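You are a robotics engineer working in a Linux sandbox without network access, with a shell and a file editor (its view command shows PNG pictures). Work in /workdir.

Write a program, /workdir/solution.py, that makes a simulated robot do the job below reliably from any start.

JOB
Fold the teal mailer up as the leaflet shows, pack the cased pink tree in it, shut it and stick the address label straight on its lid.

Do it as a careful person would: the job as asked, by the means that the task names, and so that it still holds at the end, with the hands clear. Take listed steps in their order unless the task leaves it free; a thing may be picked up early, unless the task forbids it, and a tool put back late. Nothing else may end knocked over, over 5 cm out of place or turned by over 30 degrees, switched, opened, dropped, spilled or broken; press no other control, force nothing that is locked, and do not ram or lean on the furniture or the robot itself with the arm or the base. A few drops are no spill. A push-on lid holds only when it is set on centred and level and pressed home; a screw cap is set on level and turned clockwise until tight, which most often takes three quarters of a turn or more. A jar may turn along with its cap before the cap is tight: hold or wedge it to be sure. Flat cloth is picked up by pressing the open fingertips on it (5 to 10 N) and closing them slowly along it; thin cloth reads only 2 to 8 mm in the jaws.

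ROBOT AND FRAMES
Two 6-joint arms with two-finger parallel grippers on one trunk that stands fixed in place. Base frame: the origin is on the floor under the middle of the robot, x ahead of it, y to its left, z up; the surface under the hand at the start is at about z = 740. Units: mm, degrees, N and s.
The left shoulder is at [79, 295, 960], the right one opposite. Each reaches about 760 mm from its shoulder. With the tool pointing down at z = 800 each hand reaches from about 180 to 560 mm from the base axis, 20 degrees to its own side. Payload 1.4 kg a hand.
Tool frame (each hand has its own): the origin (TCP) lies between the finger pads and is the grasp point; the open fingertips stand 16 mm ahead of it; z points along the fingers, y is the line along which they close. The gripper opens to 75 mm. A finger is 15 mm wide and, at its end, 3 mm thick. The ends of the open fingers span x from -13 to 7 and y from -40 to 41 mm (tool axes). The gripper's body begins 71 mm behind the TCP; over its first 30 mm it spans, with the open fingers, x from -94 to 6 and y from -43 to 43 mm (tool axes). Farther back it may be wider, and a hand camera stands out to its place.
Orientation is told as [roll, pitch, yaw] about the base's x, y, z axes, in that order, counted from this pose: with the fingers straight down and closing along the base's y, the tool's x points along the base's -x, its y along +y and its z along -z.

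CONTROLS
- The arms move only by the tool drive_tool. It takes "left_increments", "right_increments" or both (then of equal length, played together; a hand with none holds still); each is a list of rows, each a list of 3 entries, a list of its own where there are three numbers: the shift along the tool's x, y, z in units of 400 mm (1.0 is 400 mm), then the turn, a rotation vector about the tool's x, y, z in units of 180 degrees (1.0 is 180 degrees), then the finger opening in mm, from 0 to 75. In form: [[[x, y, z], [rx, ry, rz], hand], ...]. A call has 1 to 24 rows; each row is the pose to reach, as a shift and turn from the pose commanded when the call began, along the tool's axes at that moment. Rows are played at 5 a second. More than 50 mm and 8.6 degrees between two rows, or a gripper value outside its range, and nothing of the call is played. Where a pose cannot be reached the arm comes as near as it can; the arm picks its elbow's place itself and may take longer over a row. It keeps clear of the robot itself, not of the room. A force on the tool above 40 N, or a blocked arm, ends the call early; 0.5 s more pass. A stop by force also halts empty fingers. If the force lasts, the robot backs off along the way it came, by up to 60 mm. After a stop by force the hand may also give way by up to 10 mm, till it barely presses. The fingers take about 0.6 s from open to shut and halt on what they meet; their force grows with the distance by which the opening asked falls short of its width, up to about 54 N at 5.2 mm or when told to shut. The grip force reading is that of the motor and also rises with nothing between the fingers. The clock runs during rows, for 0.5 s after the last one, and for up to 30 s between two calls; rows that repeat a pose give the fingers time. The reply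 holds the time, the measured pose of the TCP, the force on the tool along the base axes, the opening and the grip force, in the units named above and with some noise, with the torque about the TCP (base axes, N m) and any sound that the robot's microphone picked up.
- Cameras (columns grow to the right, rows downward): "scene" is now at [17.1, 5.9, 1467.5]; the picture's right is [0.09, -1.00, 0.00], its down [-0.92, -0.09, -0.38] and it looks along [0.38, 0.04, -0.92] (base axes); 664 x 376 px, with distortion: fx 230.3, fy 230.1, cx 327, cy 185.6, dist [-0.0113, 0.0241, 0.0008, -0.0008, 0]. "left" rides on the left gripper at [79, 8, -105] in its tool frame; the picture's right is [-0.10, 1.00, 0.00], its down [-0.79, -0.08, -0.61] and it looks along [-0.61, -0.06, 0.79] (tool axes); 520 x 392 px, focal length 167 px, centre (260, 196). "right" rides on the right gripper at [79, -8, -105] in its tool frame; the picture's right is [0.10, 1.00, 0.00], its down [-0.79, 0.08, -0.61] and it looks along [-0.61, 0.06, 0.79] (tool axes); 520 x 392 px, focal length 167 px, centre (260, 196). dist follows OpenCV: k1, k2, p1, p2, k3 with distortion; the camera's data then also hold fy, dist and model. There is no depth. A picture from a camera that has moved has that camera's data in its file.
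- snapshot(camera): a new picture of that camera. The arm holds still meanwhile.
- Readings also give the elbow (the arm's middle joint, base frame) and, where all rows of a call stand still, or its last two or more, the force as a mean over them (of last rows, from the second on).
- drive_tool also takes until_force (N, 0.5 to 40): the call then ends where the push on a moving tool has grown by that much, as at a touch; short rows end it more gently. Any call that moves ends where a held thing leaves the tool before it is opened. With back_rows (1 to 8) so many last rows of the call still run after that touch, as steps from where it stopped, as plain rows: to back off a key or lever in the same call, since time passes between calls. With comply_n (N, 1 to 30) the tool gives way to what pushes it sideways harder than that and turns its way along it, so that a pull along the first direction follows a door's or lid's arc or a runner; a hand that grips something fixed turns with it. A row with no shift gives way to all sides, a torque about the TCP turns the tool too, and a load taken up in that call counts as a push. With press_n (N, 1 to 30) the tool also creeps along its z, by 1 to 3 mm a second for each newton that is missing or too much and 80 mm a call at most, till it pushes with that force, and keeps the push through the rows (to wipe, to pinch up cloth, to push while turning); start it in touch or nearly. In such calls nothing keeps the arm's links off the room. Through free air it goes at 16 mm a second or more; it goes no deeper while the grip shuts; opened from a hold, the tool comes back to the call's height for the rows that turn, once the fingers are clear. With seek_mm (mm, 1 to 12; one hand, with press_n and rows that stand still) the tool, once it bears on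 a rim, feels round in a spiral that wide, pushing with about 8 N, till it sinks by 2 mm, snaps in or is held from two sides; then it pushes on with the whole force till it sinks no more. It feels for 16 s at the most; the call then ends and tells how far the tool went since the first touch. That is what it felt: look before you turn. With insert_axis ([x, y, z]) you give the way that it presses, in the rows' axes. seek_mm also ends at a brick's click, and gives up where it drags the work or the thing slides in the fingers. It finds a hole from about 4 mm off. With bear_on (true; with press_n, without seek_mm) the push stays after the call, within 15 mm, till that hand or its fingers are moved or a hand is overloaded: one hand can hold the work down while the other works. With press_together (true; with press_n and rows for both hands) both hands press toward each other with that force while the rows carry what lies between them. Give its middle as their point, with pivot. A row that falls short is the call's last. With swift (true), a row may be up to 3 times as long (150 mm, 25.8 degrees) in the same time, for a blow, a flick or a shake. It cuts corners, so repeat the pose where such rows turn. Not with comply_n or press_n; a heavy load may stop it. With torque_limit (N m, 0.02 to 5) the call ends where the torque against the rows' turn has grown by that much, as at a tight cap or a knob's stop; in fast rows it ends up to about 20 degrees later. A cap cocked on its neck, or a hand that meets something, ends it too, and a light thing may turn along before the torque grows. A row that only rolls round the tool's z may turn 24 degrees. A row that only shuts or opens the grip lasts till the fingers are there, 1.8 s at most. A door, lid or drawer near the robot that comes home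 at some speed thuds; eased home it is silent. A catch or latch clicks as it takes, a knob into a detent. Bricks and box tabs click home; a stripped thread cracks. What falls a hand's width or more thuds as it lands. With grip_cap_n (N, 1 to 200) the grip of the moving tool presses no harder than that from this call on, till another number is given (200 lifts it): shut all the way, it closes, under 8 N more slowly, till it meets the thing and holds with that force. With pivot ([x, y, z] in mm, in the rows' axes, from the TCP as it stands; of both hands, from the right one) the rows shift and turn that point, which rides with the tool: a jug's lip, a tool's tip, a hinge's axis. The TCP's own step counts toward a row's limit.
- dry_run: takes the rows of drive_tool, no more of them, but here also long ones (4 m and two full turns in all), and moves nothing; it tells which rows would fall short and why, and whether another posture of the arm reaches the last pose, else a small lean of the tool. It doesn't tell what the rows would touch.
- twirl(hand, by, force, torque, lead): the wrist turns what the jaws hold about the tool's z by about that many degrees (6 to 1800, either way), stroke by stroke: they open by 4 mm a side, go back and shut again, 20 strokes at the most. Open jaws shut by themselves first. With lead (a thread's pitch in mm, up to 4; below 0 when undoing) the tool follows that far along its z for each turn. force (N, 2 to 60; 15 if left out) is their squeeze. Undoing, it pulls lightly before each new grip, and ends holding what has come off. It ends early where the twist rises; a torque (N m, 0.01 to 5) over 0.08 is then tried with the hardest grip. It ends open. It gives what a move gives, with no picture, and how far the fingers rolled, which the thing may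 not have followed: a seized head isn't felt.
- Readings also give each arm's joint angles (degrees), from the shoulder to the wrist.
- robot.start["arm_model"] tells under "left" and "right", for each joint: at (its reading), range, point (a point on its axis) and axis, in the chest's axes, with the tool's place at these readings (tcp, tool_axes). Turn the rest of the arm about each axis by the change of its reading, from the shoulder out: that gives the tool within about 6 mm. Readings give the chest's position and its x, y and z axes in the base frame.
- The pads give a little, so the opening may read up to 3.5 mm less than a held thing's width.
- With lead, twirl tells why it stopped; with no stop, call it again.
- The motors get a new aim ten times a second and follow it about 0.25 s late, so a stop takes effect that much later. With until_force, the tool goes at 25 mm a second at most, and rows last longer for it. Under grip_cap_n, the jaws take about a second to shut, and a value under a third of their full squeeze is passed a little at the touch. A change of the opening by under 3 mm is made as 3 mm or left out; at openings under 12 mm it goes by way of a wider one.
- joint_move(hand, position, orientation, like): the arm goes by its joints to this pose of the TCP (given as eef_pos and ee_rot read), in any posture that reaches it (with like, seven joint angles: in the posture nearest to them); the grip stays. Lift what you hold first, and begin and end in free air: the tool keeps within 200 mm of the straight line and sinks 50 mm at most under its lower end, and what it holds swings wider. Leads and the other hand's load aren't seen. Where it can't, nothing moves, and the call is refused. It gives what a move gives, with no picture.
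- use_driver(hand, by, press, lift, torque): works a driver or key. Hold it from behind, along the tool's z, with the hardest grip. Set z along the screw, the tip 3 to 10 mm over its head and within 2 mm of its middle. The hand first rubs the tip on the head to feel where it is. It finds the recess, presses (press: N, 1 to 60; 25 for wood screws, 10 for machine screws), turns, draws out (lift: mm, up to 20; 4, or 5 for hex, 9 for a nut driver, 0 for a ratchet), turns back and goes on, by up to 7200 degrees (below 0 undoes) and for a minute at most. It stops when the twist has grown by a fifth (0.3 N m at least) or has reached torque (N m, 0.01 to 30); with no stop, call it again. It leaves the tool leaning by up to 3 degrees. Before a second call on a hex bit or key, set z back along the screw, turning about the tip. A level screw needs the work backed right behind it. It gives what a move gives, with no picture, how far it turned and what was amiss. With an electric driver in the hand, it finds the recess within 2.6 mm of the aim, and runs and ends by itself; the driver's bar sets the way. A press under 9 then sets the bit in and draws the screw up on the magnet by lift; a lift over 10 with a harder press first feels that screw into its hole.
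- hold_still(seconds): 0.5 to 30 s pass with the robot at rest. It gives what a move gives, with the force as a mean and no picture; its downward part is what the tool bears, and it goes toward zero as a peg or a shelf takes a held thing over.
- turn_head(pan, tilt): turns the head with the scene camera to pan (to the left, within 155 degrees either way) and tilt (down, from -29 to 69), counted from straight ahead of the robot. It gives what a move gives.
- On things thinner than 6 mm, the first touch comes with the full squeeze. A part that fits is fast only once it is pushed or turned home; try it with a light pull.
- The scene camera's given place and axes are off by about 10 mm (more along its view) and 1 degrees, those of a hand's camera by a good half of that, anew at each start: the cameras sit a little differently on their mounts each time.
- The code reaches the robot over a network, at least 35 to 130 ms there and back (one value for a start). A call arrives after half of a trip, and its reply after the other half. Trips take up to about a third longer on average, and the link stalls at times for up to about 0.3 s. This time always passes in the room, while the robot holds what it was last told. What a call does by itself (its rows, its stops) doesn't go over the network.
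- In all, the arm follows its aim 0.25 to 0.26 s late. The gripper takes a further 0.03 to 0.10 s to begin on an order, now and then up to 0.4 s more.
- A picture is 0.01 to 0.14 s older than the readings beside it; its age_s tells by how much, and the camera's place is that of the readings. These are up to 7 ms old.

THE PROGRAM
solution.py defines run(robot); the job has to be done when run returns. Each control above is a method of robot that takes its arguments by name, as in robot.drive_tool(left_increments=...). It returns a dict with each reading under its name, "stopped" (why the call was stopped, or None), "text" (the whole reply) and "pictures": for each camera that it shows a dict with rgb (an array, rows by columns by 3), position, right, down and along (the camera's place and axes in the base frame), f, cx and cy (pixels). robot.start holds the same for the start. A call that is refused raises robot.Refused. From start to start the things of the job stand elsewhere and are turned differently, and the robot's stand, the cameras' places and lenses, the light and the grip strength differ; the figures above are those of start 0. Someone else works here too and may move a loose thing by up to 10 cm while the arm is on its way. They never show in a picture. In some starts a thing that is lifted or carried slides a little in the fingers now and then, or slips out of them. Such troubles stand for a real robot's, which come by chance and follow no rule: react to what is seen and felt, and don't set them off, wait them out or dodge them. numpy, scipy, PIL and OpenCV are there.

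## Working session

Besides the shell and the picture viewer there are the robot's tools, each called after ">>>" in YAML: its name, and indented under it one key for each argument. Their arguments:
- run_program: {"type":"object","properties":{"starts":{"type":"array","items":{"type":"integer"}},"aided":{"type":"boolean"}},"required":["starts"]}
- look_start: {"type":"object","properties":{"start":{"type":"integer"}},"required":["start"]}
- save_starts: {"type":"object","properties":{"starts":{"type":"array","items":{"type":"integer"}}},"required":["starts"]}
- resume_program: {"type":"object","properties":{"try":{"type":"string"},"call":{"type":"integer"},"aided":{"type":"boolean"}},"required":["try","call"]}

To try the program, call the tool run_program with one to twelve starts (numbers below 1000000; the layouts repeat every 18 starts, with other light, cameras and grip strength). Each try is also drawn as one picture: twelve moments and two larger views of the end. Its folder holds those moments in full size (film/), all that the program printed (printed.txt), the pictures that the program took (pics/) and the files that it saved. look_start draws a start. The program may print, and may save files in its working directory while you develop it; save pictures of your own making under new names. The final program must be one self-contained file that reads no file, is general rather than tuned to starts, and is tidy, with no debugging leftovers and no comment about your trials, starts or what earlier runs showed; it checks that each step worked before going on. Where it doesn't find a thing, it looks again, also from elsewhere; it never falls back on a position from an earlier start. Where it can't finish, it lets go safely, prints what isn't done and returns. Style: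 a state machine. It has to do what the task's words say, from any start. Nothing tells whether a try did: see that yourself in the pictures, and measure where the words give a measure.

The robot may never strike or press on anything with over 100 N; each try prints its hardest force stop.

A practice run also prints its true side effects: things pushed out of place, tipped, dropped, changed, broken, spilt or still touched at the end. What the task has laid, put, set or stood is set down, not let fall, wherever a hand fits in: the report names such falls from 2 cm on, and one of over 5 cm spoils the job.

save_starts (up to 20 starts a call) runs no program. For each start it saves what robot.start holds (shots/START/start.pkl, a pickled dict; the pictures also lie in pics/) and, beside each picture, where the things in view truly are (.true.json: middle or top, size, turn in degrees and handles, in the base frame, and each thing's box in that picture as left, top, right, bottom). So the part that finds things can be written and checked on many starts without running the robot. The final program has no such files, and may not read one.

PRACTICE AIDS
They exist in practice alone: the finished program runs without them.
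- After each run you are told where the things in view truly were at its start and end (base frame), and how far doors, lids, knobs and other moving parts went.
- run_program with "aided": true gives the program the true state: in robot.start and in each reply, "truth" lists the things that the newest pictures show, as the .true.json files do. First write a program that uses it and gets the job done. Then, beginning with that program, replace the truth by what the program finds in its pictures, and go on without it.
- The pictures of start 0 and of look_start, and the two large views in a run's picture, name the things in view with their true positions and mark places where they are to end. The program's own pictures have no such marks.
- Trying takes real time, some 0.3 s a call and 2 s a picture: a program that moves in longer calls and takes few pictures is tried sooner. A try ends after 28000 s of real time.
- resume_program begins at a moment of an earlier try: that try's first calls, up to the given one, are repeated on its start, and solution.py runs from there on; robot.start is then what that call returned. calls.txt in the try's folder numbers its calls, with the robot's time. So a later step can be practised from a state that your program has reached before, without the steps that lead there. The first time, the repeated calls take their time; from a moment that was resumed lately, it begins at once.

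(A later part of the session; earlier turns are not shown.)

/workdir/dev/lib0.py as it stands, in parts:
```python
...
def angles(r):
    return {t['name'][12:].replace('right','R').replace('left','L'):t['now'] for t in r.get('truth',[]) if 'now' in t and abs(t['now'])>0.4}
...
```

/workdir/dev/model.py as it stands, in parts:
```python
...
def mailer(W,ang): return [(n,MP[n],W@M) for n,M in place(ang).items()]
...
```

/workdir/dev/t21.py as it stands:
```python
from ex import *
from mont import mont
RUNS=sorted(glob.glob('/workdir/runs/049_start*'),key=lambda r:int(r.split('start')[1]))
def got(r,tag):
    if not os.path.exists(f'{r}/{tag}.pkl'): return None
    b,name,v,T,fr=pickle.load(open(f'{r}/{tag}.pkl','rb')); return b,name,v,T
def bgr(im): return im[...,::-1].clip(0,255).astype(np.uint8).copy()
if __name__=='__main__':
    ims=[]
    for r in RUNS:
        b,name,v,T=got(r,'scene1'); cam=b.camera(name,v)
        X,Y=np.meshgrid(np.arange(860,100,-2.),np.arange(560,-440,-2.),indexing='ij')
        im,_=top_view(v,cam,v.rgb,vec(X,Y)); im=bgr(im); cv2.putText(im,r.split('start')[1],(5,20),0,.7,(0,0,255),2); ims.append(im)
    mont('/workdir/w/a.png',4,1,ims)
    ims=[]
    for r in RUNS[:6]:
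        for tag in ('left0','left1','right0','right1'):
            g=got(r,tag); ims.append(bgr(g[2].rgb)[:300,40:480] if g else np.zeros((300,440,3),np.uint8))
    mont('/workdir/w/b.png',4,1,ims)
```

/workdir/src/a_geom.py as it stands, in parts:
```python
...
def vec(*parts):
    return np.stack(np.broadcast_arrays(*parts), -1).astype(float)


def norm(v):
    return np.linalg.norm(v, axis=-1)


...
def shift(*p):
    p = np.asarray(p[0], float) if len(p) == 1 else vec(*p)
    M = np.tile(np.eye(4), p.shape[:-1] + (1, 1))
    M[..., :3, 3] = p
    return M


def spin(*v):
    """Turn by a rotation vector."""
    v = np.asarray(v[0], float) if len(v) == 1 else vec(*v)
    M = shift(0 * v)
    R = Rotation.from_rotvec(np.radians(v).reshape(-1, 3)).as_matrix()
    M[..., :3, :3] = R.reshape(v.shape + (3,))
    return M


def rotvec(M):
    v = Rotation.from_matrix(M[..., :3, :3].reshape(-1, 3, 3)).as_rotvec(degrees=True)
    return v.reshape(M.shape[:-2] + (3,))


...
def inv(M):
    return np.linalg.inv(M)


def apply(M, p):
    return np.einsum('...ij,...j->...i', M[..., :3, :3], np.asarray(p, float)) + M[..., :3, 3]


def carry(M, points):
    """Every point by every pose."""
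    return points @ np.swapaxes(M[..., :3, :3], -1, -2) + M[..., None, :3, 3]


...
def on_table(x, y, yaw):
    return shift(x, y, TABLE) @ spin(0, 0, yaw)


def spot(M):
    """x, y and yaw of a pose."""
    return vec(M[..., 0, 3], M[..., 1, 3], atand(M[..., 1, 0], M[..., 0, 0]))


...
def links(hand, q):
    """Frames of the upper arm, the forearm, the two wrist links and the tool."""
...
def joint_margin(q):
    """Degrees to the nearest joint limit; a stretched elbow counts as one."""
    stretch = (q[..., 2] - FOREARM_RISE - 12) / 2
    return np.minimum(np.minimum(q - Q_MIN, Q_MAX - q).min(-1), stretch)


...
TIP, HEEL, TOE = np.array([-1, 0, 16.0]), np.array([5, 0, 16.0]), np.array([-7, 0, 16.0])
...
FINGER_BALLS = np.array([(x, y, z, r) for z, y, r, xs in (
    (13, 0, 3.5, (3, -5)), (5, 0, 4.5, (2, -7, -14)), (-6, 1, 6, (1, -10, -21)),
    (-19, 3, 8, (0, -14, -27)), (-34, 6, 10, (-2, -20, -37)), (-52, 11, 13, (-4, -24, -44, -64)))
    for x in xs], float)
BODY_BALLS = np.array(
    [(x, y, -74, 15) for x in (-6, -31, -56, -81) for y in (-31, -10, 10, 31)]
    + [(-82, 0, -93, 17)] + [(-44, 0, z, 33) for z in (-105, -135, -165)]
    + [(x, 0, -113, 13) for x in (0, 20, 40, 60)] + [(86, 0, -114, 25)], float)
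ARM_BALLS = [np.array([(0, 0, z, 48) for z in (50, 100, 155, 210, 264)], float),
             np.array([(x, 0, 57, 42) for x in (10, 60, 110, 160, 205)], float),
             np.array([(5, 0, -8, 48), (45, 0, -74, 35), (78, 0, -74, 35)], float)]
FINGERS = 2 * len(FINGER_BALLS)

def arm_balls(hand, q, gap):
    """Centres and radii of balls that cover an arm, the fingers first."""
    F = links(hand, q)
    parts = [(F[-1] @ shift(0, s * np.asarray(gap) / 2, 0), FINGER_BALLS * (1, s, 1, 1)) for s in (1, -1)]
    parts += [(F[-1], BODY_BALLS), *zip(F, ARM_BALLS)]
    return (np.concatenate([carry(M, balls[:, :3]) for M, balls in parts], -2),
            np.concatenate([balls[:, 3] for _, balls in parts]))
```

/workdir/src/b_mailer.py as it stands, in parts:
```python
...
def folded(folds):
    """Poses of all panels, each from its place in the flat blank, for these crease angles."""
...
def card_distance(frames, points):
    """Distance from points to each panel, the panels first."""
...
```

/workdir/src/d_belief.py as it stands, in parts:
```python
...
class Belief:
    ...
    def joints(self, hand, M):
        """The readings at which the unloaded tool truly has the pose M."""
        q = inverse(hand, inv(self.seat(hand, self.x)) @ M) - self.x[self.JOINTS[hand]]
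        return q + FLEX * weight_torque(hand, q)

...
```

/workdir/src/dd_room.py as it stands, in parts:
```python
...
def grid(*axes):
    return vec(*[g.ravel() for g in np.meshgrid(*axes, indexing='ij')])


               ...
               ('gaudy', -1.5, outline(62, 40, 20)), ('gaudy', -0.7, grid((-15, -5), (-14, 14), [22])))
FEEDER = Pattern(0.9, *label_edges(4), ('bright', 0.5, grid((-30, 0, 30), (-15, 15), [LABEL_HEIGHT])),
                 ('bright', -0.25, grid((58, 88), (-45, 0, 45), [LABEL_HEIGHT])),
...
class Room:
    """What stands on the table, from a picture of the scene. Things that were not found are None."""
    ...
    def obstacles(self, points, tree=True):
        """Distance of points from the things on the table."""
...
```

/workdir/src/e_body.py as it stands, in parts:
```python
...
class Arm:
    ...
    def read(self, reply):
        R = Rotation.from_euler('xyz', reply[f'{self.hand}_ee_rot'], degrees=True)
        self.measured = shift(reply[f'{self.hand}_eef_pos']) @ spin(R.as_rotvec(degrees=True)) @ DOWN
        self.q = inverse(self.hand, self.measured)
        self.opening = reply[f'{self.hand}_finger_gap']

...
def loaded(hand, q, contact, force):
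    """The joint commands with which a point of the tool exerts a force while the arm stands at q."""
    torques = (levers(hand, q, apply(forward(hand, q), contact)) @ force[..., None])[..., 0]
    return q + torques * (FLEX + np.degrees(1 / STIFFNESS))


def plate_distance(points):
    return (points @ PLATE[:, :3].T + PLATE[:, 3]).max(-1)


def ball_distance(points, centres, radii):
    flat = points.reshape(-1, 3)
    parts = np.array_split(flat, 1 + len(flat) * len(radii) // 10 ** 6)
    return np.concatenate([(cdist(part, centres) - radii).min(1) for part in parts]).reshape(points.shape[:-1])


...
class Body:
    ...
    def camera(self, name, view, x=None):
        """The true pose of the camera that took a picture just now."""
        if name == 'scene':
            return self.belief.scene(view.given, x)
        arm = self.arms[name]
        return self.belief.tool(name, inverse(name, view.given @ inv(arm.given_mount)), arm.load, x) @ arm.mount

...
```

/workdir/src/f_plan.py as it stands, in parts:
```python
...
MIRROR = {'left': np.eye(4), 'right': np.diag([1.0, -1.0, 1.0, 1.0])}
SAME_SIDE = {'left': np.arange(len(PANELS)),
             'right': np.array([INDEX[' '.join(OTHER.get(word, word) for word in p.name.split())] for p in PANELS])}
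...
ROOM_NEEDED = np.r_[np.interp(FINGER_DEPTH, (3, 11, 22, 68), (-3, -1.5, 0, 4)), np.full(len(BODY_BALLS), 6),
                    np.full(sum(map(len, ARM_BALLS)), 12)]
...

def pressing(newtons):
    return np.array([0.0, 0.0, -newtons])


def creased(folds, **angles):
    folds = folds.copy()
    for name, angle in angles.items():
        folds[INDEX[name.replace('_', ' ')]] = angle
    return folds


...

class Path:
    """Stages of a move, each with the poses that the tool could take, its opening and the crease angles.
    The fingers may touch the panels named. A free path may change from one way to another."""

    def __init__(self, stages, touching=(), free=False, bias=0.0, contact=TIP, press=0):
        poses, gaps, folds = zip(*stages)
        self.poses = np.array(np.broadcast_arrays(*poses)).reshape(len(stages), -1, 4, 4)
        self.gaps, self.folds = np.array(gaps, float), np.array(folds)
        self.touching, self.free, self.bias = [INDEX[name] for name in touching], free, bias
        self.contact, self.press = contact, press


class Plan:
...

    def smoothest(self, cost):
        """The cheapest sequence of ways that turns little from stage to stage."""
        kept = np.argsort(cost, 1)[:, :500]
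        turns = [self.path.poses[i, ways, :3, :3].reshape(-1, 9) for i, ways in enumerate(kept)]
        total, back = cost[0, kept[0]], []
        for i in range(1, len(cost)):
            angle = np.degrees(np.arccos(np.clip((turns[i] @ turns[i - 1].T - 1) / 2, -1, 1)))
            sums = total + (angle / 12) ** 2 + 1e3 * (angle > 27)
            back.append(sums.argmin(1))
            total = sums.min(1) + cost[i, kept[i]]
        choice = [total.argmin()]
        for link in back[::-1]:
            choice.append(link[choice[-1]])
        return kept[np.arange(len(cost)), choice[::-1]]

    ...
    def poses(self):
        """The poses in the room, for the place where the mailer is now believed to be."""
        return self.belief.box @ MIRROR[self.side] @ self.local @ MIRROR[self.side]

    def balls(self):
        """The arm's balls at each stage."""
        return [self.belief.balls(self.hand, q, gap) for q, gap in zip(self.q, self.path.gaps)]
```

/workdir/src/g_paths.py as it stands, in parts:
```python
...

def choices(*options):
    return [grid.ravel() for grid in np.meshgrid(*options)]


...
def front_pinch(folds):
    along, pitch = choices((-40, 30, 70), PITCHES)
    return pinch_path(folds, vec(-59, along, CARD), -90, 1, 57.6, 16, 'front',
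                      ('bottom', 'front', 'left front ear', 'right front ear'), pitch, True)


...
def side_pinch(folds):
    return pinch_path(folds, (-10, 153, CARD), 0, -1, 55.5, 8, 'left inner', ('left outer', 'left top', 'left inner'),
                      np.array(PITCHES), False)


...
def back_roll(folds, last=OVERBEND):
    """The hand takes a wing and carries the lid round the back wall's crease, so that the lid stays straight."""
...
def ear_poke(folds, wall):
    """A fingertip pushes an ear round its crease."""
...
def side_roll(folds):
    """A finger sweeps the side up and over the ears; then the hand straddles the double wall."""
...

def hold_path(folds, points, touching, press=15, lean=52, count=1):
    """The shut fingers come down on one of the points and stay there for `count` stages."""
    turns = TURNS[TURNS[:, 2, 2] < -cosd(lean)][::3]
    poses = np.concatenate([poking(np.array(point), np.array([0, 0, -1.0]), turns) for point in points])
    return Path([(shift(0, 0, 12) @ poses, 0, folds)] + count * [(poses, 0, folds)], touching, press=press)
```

View /workdir/w/a.png

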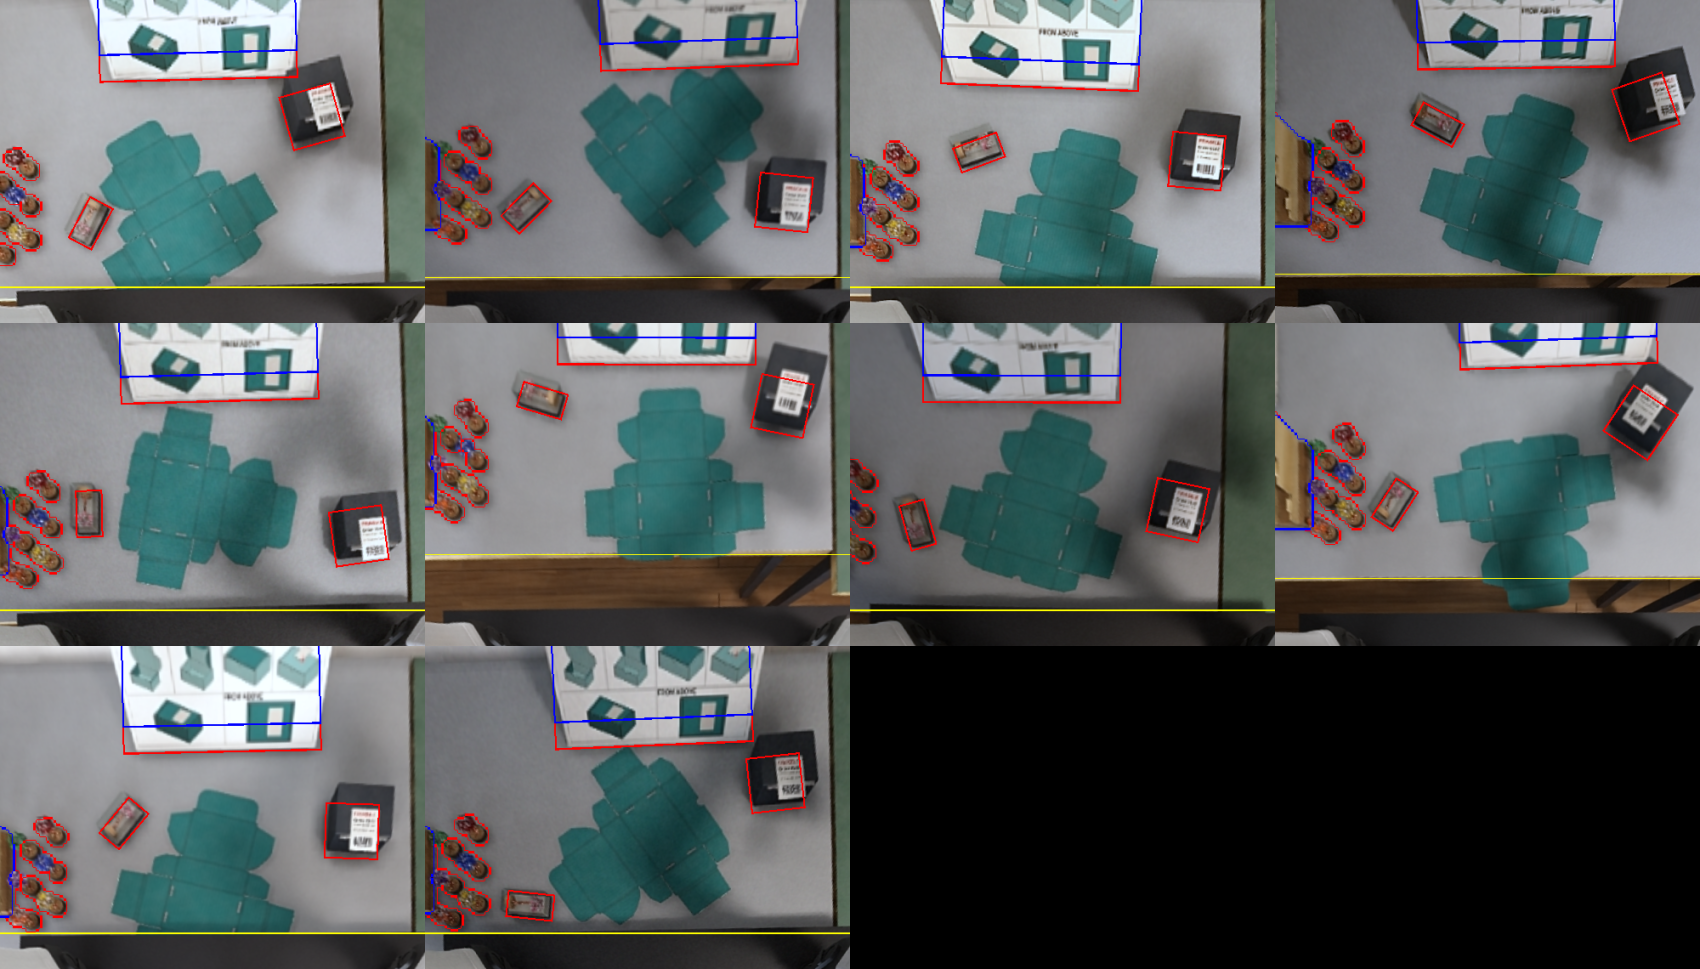

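```bash
cd /workdir; sed -i 's/FEEDER = Pattern(0.9,/FEEDER = Pattern(0.6,/' src/dd_room.py; python3 - <<'E'
s=open('src/a_geom.py').read()
a=s.index("def arm_balls")
s=s[:a]+'''RADII = np.concatenate([FINGER_BALLS, FINGER_BALLS, BODY_BALLS, *ARM_BALLS])[:, 3]
HAND_BALLS = FINGERS + len(BODY_BALLS)


def hand_balls(M, gap):
    fingers = [carry(M @ shift(0, s * np.asarray(gap) / 2, 0), FINGER_BALLS[:, :3] * (1, s, 1)) for s in (1, -1)]
    return np.concatenate([*fingers, carry(M, BODY_BALLS[:, :3])], -2)


def arm_balls(hand, q, gap):
    """Centres and radii of balls that cover an arm, the fingers first."""
    F = links(hand, q)
    return np.concatenate([hand_balls(F[-1], gap)] + [carry(M, b[:, :3]) for M, b in zip(F, ARM_BALLS)], -2), RADII
'''
s=s.replace('''def spin(*v):
    """Turn by a rotation vector."""
    v = np.asarray(v[0], float) if len(v) == 1 else vec(*v)
    M = shift(0 * v)
    R = Rotation.from_rotvec(np.radians(v).reshape(-1, 3)).as_matrix()
    M[..., :3, :3] = R.reshape(v.shape + (3,))
    return M
''','''def spin(*v):
    """Turn by a rotation vector."""
    v = np.asarray(v[0], float) if len(v) == 1 else vec(*v)
    M = shift(0 * v)
    if v.size:
        M[..., :3, :3] = Rotation.from_rotvec(np.radians(v).reshape(-1, 3)).as_matrix().reshape(v.shape + (3,))
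    return M
''')
open('src/a_geom.py','w').write(s)

s=open('src/f_plan.py').read()
a=s.index("class Path:"); e=s.index("    def smoothest")
s=s[:a]+'''def crowding(spare):
    return np.exp(-np.maximum(spare, -30) / 3)


class Path:
    """Stages of a move, each with the poses that the tool could take (its ways), its opening and the crease
    angles. The fingers may touch the panels named; the hand also keeps clear of the card in the passing states.
    A free path may change from one way to another."""

    def __init__(self, stages, touching=(), free=False, bias=0.0, contact=TIP, press=0, passing=()):
        poses, gaps, folds = zip(*stages)
        self.poses = np.array(np.broadcast_arrays(*poses)).reshape(len(stages), -1, 4, 4)
        self.gaps, self.folds = np.array(gaps, float), np.array(folds)
        self.free, self.contact, self.press, self.passing = free, contact, press, passing
        self.slack, self.cost = np.full((2, *self.poses.shape[:2]), -99.0)
        needed = (RADII + ROOM_NEEDED)[:HAND_BALLS]
        for i, (poses, gap, folds) in enumerate(zip(self.poses, self.gaps, self.folds)):
            centres = hand_balls(poses, gap)
            ways = np.flatnonzero((centres[..., 2] - needed).min(1) > -3)
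            centres = centres[ways]
            card = card_distance(folded(folds), centres)
            card[[INDEX[name] for name in touching], :, :FINGERS] = 99
            spare = np.minimum(card.min(0), centres[..., 2])
            for state in passing:
                spare = np.minimum(spare, card_distance(folded(state), centres).min(0))
            self.slack[i, ways], self.cost[i, ways] = (spare - needed).min(1), crowding(spare - needed).sum(1)
        self.cost += bias
        if not free:
            self.slack[:] = self.slack.min(0)

    def surroundings(self, body, hand, poses, gap):
        """Joint angles, their margins, the arm's balls and their spare room, for poses in the room."""
        q = body.belief.joints(hand, poses)
        margin = joint_margin(q) - 4
        reached = margin > -3
        centres = body.belief.balls(hand, q[reached], gap)[0]
        spare = np.minimum(body.room.obstacles(centres) - np.maximum(ROOM_NEEDED, 5),
                           plate_distance(centres) - ROOM_NEEDED) - RADII
        if self.press:
            command = loaded(hand, q[reached], TIP, pressing(self.press))
            margin[reached] = np.minimum(margin[reached], joint_margin(command) - 3)
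            spare = np.minimum(spare, plate_distance(arm_balls(hand, command, gap)[0]) - RADII - 6)
        return q, margin, reached, centres, spare

    def leeway(self, body, hand, side, boxes):
        """Roughly, how much room the joints and the surroundings leave for each of many poses of the mailer."""
        count = len(self.poses)
        best = np.full((len(boxes), 1), 99.0)
        for i in np.unique(np.rint(np.r_[np.linspace(0, count - 1, 5), self.folds.sum(1).argmax()]).astype(int)):
            ways = np.flatnonzero(self.slack[i] >= 0)
            ways, alive = ways[::1 + len(ways) // 70], best.max(1) > -3
            if not len(ways):
                return np.full(len(boxes), -99.0)
            poses = boxes[alive, None] @ mirrored(side, self.poses[i, ways])
            _, margin, reached, _, spare = self.surroundings(body, hand, poses, self.gaps[i])
            margin[reached] = np.minimum(margin[reached], spare.min(-1, initial=99) / 2)
            stage = np.full((len(boxes), len(ways)), -99.0)
            stage[alive] = margin
            best = np.minimum(best, stage.max(1, keepdims=True) if self.free else stage)
        return best.max(1)


class Plan:
    """The best way along a path for a hand and a pose of the mailer; its slack is below 0 where it is too tight."""

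    def __init__(self, body, hand, side, path, box, others):
        self.hand, self.side, self.path, self.belief = hand, side, path, body.belief
        self.slack, self.cost = -99.0, 1e6
        slack, cost = np.full(path.slack.shape, -99.0), np.full(path.slack.shape, 1e6)
        q = np.zeros(slack.shape + (6,))
        for i, box in enumerate(np.broadcast_to(box, (len(slack), 4, 4))):
            ways = np.flatnonzero((path.slack[i] > -3) & (path.free or slack[:i].min(0, initial=0) > -3))
            q[i, ways], margin, reached, centres, spare = path.surroundings(
                body, hand, box @ mirrored(side, path.poses[i, ways]), path.gaps[i])
            ways, margin = ways[reached], margin[reached]
            if not len(ways):
                return
            other = ball_distance(centres, *(others[i] if isinstance(others, list) else others))
            spare = np.minimum(spare, other - 10 - RADII - ROOM_NEEDED)
            for state in (path.folds[i], *path.passing):
                card = card_distance(box @ folded(state[SAME_SIDE[side]]), centres[:, HAND_BALLS:]).min(0)
                spare[:, HAND_BALLS:] = np.minimum(spare[:, HAND_BALLS:], card - (RADII + ROOM_NEEDED)[HAND_BALLS:])
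            slack[i, ways] = np.minimum(np.minimum(spare.min(1), margin), path.slack[i, ways])
            cost[i, ways] = (path.cost[i, ways] + crowding(spare).sum(1) + crowding(spare.min(1) / 5)
                             + crowding(margin) + 3 * crowding(margin / 2.7) + 30 * (slack[i, ways] < 0))
        self.ways = self.smoothest(cost) if path.free else np.full(len(cost), cost.sum(0).argmin())
        stages = np.arange(len(cost))
        self.local, self.q = mirrored(side, path.poses[stages, self.ways]), q[stages, self.ways]
        self.contact = apply(MIRROR[side], np.broadcast_to(path.contact, (cost.shape[1], 3))[self.ways[-1]])
        self.slack, self.cost = slack[stages, self.ways].min(), cost[stages, self.ways].mean()
        if norm(rotvec(inv(self.local[:-1]) @ self.local[1:])).max() > 45 and path.free:
            self.slack = -99.0

'''+s[e:]
s=s.replace("return self.belief.box @ MIRROR[self.side] @ self.local @ MIRROR[self.side]","return self.belief.box @ self.local")
s=s.replace('''def pressing(newtons):''','''def mirrored(side, poses):
    return MIRROR[side] @ poses @ MIRROR[side]


def pressing(newtons):''')
open('src/f_plan.py','w').write(s)
s=open('src/g_paths.py').read()
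s=s.replace("def hold_path(folds, points, touching, press=15, lean=52, count=1):","def hold_path(folds, points, touching, press=15, lean=52, count=1, passing=()):").replace("touching, press=press)","touching, press=press,\n                passing=passing)")
s=s.replace("def choices(*options):\n    return [grid.ravel() for grid in np.meshgrid(*options)]","def choices(*options):\n    return grid(*options).T")
open('src/g_paths.py','w').write(s)
E
cat > dev/t23.py <<'E'
from t21 import *
b,name,v,T=got(RUNS[8],'scene1'); b.room=Room(v,b.camera(name,v))
F0=np.zeros(len(PANELS)); F1=creased(F0,left_inner=20,right_inner=20); F2=creased(F1,front=82); F3=creased(F2,back=82)
F4=creased(F3,left_front_ear=82,right_front_ear=82,left_back_ear=82,right_back_ear=82)
B=on_table(*grid(np.arange(300,440,20),np.arange(-60,120,20),np.arange(-40,41,10)).T)
for n,f in (('side',lambda:side_pinch(F0)),('front',lambda:front_pinch(F1)),('broll',lambda:back_roll(creased(F2,back=12),90)),('ear',lambda:ear_poke(F3,'back')),('sroll',lambda:side_roll(F4))):
    t=time.time(); p=f(); t1=time.time(); L=p.leeway(b,'left','left',B); t2=time.time(); pl=Plan(b,'left','left',p,B[L.argmax()],NOBODY)
    print(n,f'{t1-t:.2f} {t2-t1:.2f} {time.time()-t2:.2f}',(p.slack>=0).sum(1)[[0,-1]],(L>2).sum(),len(B),L.max(),spot(B[L.argmax()]),pl.slack,pl.cost)
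E
cd dev; python3 t23.py
```

```text
side 0.02 0.79 0.16 [6 6] 269 567 30.066189331487607 [320. -60. -40.] 2.553634765057817 0.5574292791380989
front 0.05 7.79 0.12 [18 18] 277 567 26.562819587600757 [420.  20.  30.] 1.702740395658747 0.8457997125989317
broll 0.06 0.76 0.02 [20 20] 77 567 10.567004149571119 [400.  80.  30.] -99.0 1000000.0
ear 1.97 3.18 0.26 [592 259] 346 567 25.102211298555346 [300. -60.   0.] 3.1008132950590124 1.4679302909226912
sroll 0.01 0.14 0.05 [3 3] 69 567 8.654275863196972 [360. -60.   0.] 0.9891833245050066 0.6311647865081144
```

```bash
cd /workdir; wc -l src/* dev/*.py | tail -80; cat src/a_geom.py src/b_mailer.py
```

```text
      0 src/__pycache__
    204 src/a_geom.py
    100 src/b_mailer.py
    254 src/c_sight.py
     96 src/d_belief.py
    168 src/dd_room.py
    288 src/e_body.py
    163 src/f_plan.py
    128 src/g_paths.py
    138 src/h_hands.py
      7 dev/crop.py
     65 dev/ex.py
     36 dev/exp_calib.py
    100 dev/h.py
     59 dev/kin.py
     88 dev/lib0.py
    109 dev/model.py
     15 dev/mont.py
    118 dev/see.py
     21 dev/t1.py
     18 dev/t10.py
     17 dev/t11.py
     14 dev/t12.py
     17 dev/t13.py
     15 dev/t14.py
     25 dev/t15.py
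      9 dev/t16.py
     28 dev/t17.py
     12 dev/t18.py
     27 dev/t19.py
     20 dev/t2.py
     18 dev/t20.py
     19 dev/t21.py
     17 dev/t22.py
      8 dev/t23.py
      9 dev/t3.py
     30 dev/t4.py
     11 dev/t5.py
     22 dev/t6.py
     42 dev/t7.py
     20 dev/t8.py
     34 dev/t9.py
     16 dev/top.py
     34 dev/vis0.py
     22 dev/x1.py
     26 dev/x2.py
     17 dev/x3.py
     11 dev/x4.py
     12 dev/x5.py
     34 dev/x6.py
   2761 total
import numpy as np
from scipy.spatial.transform import Rotation

# ---------------------------------------------------------------------------
# Poses: 4 x 4 matrices in mm and degrees; every function takes stacks of them
# ---------------------------------------------------------------------------

TABLE = 740.0
DOWN = np.diag([-1.0, 1.0, -1.0, 1.0])


def vec(*parts):
    return np.stack(np.broadcast_arrays(*parts), -1).astype(float)


def norm(v):
    return np.linalg.norm(v, axis=-1)


def unit(v):
    return v / np.maximum(norm(v), 1e-9)[..., None]


def sind(a):
    return np.sin(np.radians(a))


def cosd(a):
    return np.cos(np.radians(a))


def atand(y, x):
    return np.degrees(np.arctan2(y, x))


def wrap(a, period=360):
    return (a + period / 2) % period - period / 2


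def shift(*p):
    p = np.asarray(p[0], float) if len(p) == 1 else vec(*p)
    M = np.tile(np.eye(4), p.shape[:-1] + (1, 1))
    M[..., :3, 3] = p
    return M


def spin(*v):
    """Turn by a rotation vector."""
    v = np.asarray(v[0], float) if len(v) == 1 else vec(*v)
    M = shift(0 * v)
    if v.size:
        M[..., :3, :3] = Rotation.from_rotvec(np.radians(v).reshape(-1, 3)).as_matrix().reshape(v.shape + (3,))
    return M


def rotvec(M):
    v = Rotation.from_matrix(M[..., :3, :3].reshape(-1, 3, 3)).as_rotvec(degrees=True)
    return v.reshape(M.shape[:-2] + (3,))


def nudge(d, about=(0, 0, 0)):
    """Shift by d[:3] and turn by d[3:6] about a point."""
    return shift(d[..., :3] + about) @ spin(d[..., 3:6]) @ shift(-np.asarray(about, float))


def inv(M):
    return np.linalg.inv(M)


def apply(M, p):
    return np.einsum('...ij,...j->...i', M[..., :3, :3], np.asarray(p, float)) + M[..., :3, 3]


def carry(M, points):
    """Every point by every pose."""
    return points @ np.swapaxes(M[..., :3, :3], -1, -2) + M[..., None, :3, 3]


def blend(A, B, t):
    t = np.asarray(t, float)[..., None]
    return shift(t * (B[:3, 3] - A[:3, 3])) @ A @ spin(t * rotvec(inv(A) @ B))


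def on_table(x, y, yaw):
    return shift(x, y, TABLE) @ spin(0, 0, yaw)


def spot(M):
    """x, y and yaw of a pose."""
    return vec(M[..., 0, 3], M[..., 1, 3], atand(M[..., 1, 0], M[..., 0, 0]))


# ---------------------------------------------------------------------------
# The arms
# ---------------------------------------------------------------------------

SIDE = {'left': 1, 'right': -1}
HAND = {1: 'left', -1: 'right'}
OTHER = {'left': 'right', 'right': 'left'}
Q_MIN = np.array([-148, -88, 2, -88, 2, -118.0])
Q_MAX = np.array([173, 118, 175, 88, 178, 118.0])
STIFFNESS = np.array([75, 75, 77, 10.5, 10.8, 10.5])     # N m / rad of the motors
FLEX = np.array([0, 0.05, 0.06, 0.15, 0.3, 0.1])        # degrees / N m behind the encoders
FRICTION = np.array([0.08, 0.25, 0.18, 0.1, 0.12, 0.1])  # degrees that a joint trails
MASSES = [(1.2, (0, 0, 140)), (1.0, (130, 0, 50)), (0.45, (20, 0, -50)), (0.4, (0, 0, -30)),
          (0.55, (-35, 0, -75))]
UPPER_ARM, FOREARM, FOREARM_RISE = 264.0, np.hypot(245, 60), atand(60, 245)
WRIST_CENTRE = np.array([-44, 0, -166.3])


def shoulder(hand):
    return np.array([60, 300 * SIDE[hand], 960.0])


def links(hand, q):
    """Frames of the upper arm, the forearm, the two wrist links and the tool."""
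    s, q = SIDE[hand], np.moveaxis(q, -1, 0)
    upper = shift(shoulder(hand)) @ spin(0, 0, -s * q[0]) @ shift(20, 0, 0) @ spin(0, q[1], 0)
    fore = upper @ shift(0, 0, UPPER_ARM) @ spin(0, q[2] - 90, 0)
    wrist = fore @ shift(245, 0, 60) @ spin(0, q[3] - 90, 0)
    yoke = wrist @ shift(0, 0, -74) @ spin(s * (q[4] - 90), 0, 0)
    return upper, fore, wrist, yoke, yoke @ spin(0, 0, s * q[5]) @ DOWN @ shift(-WRIST_CENTRE)


def forward(hand, q):
    return links(hand, q)[-1]


def inverse(hand, M):
    """Joint angles for a tool pose; far outside their range where there are none."""
    w = apply(M, WRIST_CENTRE) - shoulder(hand)
    heading = atand(w[..., 1], w[..., 0])
    R = spin(0, 0, -heading) @ M @ DOWN
    pitch, twist = atand(R[..., 0, 2], R[..., 2, 2]), atand(R[..., 1, 0], R[..., 1, 1])
    roll = -np.degrees(np.arcsin(np.clip(R[..., 1, 2], -1, 1)))
    out, up = norm(w[..., :2]) - 20 + 74 * sind(pitch), w[..., 2] + 74 * cosd(pitch)
    span = np.hypot(out, up)
    k = (UPPER_ARM ** 2 + span ** 2 - FOREARM ** 2) / (2 * UPPER_ARM * span)
    lift = atand(out, up) - np.degrees(np.arccos(np.clip(k, -1, 1)))
    droop = FOREARM_RISE - atand(up - UPPER_ARM * cosd(lift), out - UPPER_ARM * sind(lift))
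    elbow = droop - lift + 90 - 500 * np.maximum(k - 1, 0)
    s = SIDE[hand]
    return vec(-s * heading, lift, elbow, pitch - droop + 90, 90 + s * roll, s * twist)


def joint_margin(q):
    """Degrees to the nearest joint limit; a stretched elbow counts as one."""
    stretch = (q[..., 2] - FOREARM_RISE - 12) / 2
    return np.minimum(np.minimum(q - Q_MIN, Q_MAX - q).min(-1), stretch)


def levers(hand, q, point, count=6):
    """Metres that a point moves per radian of each joint."""
    s = SIDE[hand]
    F = links(hand, q)
    axes = [np.array([0, 0, -s]), F[0][..., :3, 1], F[1][..., :3, 1], F[2][..., :3, 1],
            s * F[3][..., :3, 0], s * F[3][..., :3, 2]]
    origins = [shoulder(hand)] + [F[i][..., :3, 3] for i in (0, 1, 2, 3, 3)]
    return np.stack([np.cross(a, point - o) * (i < count) / 1000
                     for i, (a, o) in enumerate(zip(axes, origins))], -2)


def weight_torque(hand, q):
    return sum(9.81 * mass * levers(hand, q, apply(F, centre), i + 2)[..., 2]
               for i, (F, (mass, centre)) in enumerate(zip(links(hand, q), MASSES)))


# Points of the tool: the middle of the shut fingertips and their two corners.
TIP, HEEL, TOE = np.array([-1, 0, 16.0]), np.array([5, 0, 16.0]), np.array([-7, 0, 16.0])


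def posed(point, yaw=0, pitch=0, roll=0, at=TIP):
    """Tool pose with its point `at` on `point`. Unturned, the fingers point down and close along y
    with the camera toward -x; pitch leans the hand toward +x and roll toward -y."""
    return shift(point) @ spin(0, 0, yaw) @ spin(roll, 0, 0) @ spin(0, pitch, 0) @ DOWN @ shift(-at)


FINGER_BALLS = np.array([(x, y, z, r) for z, y, r, xs in (
    (13, 0, 3.5, (3, -5)), (5, 0, 4.5, (2, -7, -14)), (-6, 1, 6, (1, -10, -21)),
    (-19, 3, 8, (0, -14, -27)), (-34, 6, 10, (-2, -20, -37)), (-52, 11, 13, (-4, -24, -44, -64)))
    for x in xs], float)
BODY_BALLS = np.array(
    [(x, y, -74, 15) for x in (-6, -31, -56, -81) for y in (-31, -10, 10, 31)]
    + [(-82, 0, -93, 17)] + [(-44, 0, z, 33) for z in (-105, -135, -165)]
    + [(x, 0, -113, 13) for x in (0, 20, 40, 60)] + [(86, 0, -114, 25)], float)
ARM_BALLS = [np.array([(0, 0, z, 48) for z in (50, 100, 155, 210, 264)], float),
             np.array([(x, 0, 57, 42) for x in (10, 60, 110, 160, 205)], float),
             np.array([(5, 0, -8, 48), (45, 0, -74, 35), (78, 0, -74, 35)], float)]
FINGERS = 2 * len(FINGER_BALLS)


RADII = np.concatenate([FINGER_BALLS, FINGER_BALLS, BODY_BALLS, *ARM_BALLS])[:, 3]
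HAND_BALLS = FINGERS + len(BODY_BALLS)


def hand_balls(M, gap):
    fingers = [carry(M @ shift(0, s * np.asarray(gap) / 2, 0), FINGER_BALLS[:, :3] * (1, s, 1)) for s in (1, -1)]
    return np.concatenate([*fingers, carry(M, BODY_BALLS[:, :3])], -2)


def arm_balls(hand, q, gap):
    """Centres and radii of balls that cover an arm, the fingers first."""
    F = links(hand, q)
    return np.concatenate([hand_balls(F[-1], gap)] + [carry(M, b[:, :3]) for M, b in zip(F, ARM_BALLS)], -2), RADII
import cv2
from a_geom import *

# ---------------------------------------------------------------------------
# The mailer. Its frame lies on the table under the middle of its bottom, x toward the lid.
# ---------------------------------------------------------------------------

CARD = 2.6


class Panel:
    """A flat piece of card that turns about a crease on its parent; angles count from flat."""

    def __init__(self, name, parent, pivot, axis, outline, holes=()):
        self.name, self.parent = name, parent
        self.pivot, self.axis = np.array([*pivot, CARD / 2]), np.array([*axis, 0.0])
        self.rings = [np.array(ring, float) for ring in (outline, *holes)]
        hull = cv2.convexHull(self.rings[0].astype(np.float32))[:, 0].astype(float)
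        step = unit(np.roll(hull, -1, 0) - hull)
        normal = np.c_[step[:, 1], -step[:, 0]]
        self.sides = np.c_[normal, 0 * hull[:, 0], -(normal * hull).sum(1)]
        self.planes = np.vstack([(0, 0, 1, -CARD), (0, 0, -1, 0), self.sides])
        self.corners = np.c_[hull, np.full(len(hull), CARD / 2)]


def cut_blank():
    def both(half):
        return half + [(x, -y) for x, y in half[::-1]]

    def arc(x, y, r, angles):
        return [(x + r * cosd(a), y + r * sind(a)) for a in angles]

    slots = [[(a * 18.6, b * 78.2), (a * 43.3, b * 78.2), (a * 43.3, b * 82.9), (a * 18.6, b * 82.9)]
             for a in (1, -1) for b in (1, -1)]
    notch, round_end = arc(-116.6, 0, 11, (15, 40, 65, 90)), arc(265.5, 54, 17, (90, 67, 45, 22, 0))
    panels = [
        Panel('bottom', None, (0, 0), (0, 0), both([(-59, 88), (59, 88)]), slots),
        Panel('front', 'bottom', (-59, 0), (0, 1), both(notch + [(-116.6, 84.7), (-59, 84.7)])),
        Panel('back', 'bottom', (59, 0), (0, -1), both([(59, 84.7), (117, 84.7)])),
        Panel('lid', 'back', (117, 0), (0, -1), both([(117, 76.5), (231.5, 76.5)])),
        Panel('tuck', 'lid', (231.5, 0), (0, -1), both([(231.5, 71)] + round_end))]
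    ear = [(61.9, 84.7), (61.9, 134), (65.5, 138.1), (98, 138.1), (107.8, 123), (111.8, 112), (114.5, 84.7)]
    wing = [(119, 76.5), (121.7, 87.5), (126.3, 95), (131.5, 100.8), (168, 124.9), (207.6, 124.7), (224.6, 76.5)]
    for side, s in SIDE.items():
        for name, parent, crease, outline in (
                ('front ear', 'front', 84.7, [(-x, y) for x, y in ear]),
                ('back ear', 'back', 84.7, ear),
                ('outer', 'bottom', 88.2, [(-59.2, 88), (-59.2, 145.5), (59.2, 145.5), (59.2, 88)]),
                ('top', f'{side} outer', 146.1, [(-55.3, 145.5), (-55.3, 152.5), (55.3, 152.5), (55.3, 145.5)]),
                ('inner', f'{side} top', 153, [(-55.3, 152.5), (-52.5, 208.5), (52.5, 208.5), (55.3, 152.5)]),
                ('wing', 'lid', 76.5, wing)):
            panels.append(Panel(f'{side} {name}', parent, (0, s * crease), (s, 0),
                                [(x, s * y) for x, y in outline]))
    return panels


PANELS = cut_blank()
INDEX = {panel.name: i for i, panel in enumerate(PANELS)}
RIDES_ON = np.eye(len(PANELS), dtype=bool)
for _i, _panel in enumerate(PANELS[1:], 1):
    RIDES_ON[_i] |= RIDES_ON[INDEX[_panel.parent]]


def folded(folds):
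    """Poses of all panels, each from its place in the flat blank, for these crease angles."""
    own = (shift([p.pivot for p in PANELS]) @ spin(np.array([p.axis for p in PANELS]) * folds[:, None])
           @ shift([-p.pivot for p in PANELS]))
    for i, panel in enumerate(PANELS[1:], 1):
        own[i] = own[INDEX[panel.parent]] @ own[i]
    return own


def card_distance(frames, points):
    """Distance from points to each panel, the panels first."""
    result = []
    for panel, M in zip(PANELS, inv(frames)):
        local = apply(M, points)
        beside = (local @ panel.sides[:, :3].T + panel.sides[:, 3]).max(-1)
        above = abs(local[..., 2] - CARD / 2) - CARD / 2
        result.append(np.hypot(np.maximum(beside, 0), np.maximum(above, 0)))
    return np.array(result)


def rim_samples(step=3.0):
    """Points along the rims of the panels, with their outward normals, panels and rings."""
    rows = []
    for i, panel in enumerate(PANELS):
        for r, ring in enumerate(panel.rings):
            ends = np.roll(ring, -1, 0)
            outward = np.sign((ring[:, 0] * ends[:, 1] - ring[:, 1] * ends[:, 0]).sum()) * (-1 if r else 1)
            for a, b in zip(ring, ends):
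                length, t = norm(b - a), unit(b - a)
                count = max(1, int((length - 2) / step))
                for d in (np.arange(count) + 0.5) / count * max(length - 2, 0) + min(1, length / 2):
                    rows.append((*(a + t * d), 0, outward * t[1], -outward * t[0], 0, i, r))
    rows = np.array(rows)
    return rows[:, :3], rows[:, 3:6], rows[:, 6].astype(int), rows[:, 7] > 0


RIM, RIM_NORMAL, RIM_PANEL, RIM_IN_SLOT = rim_samples()wc: src/__pycache__: Is a directory
```

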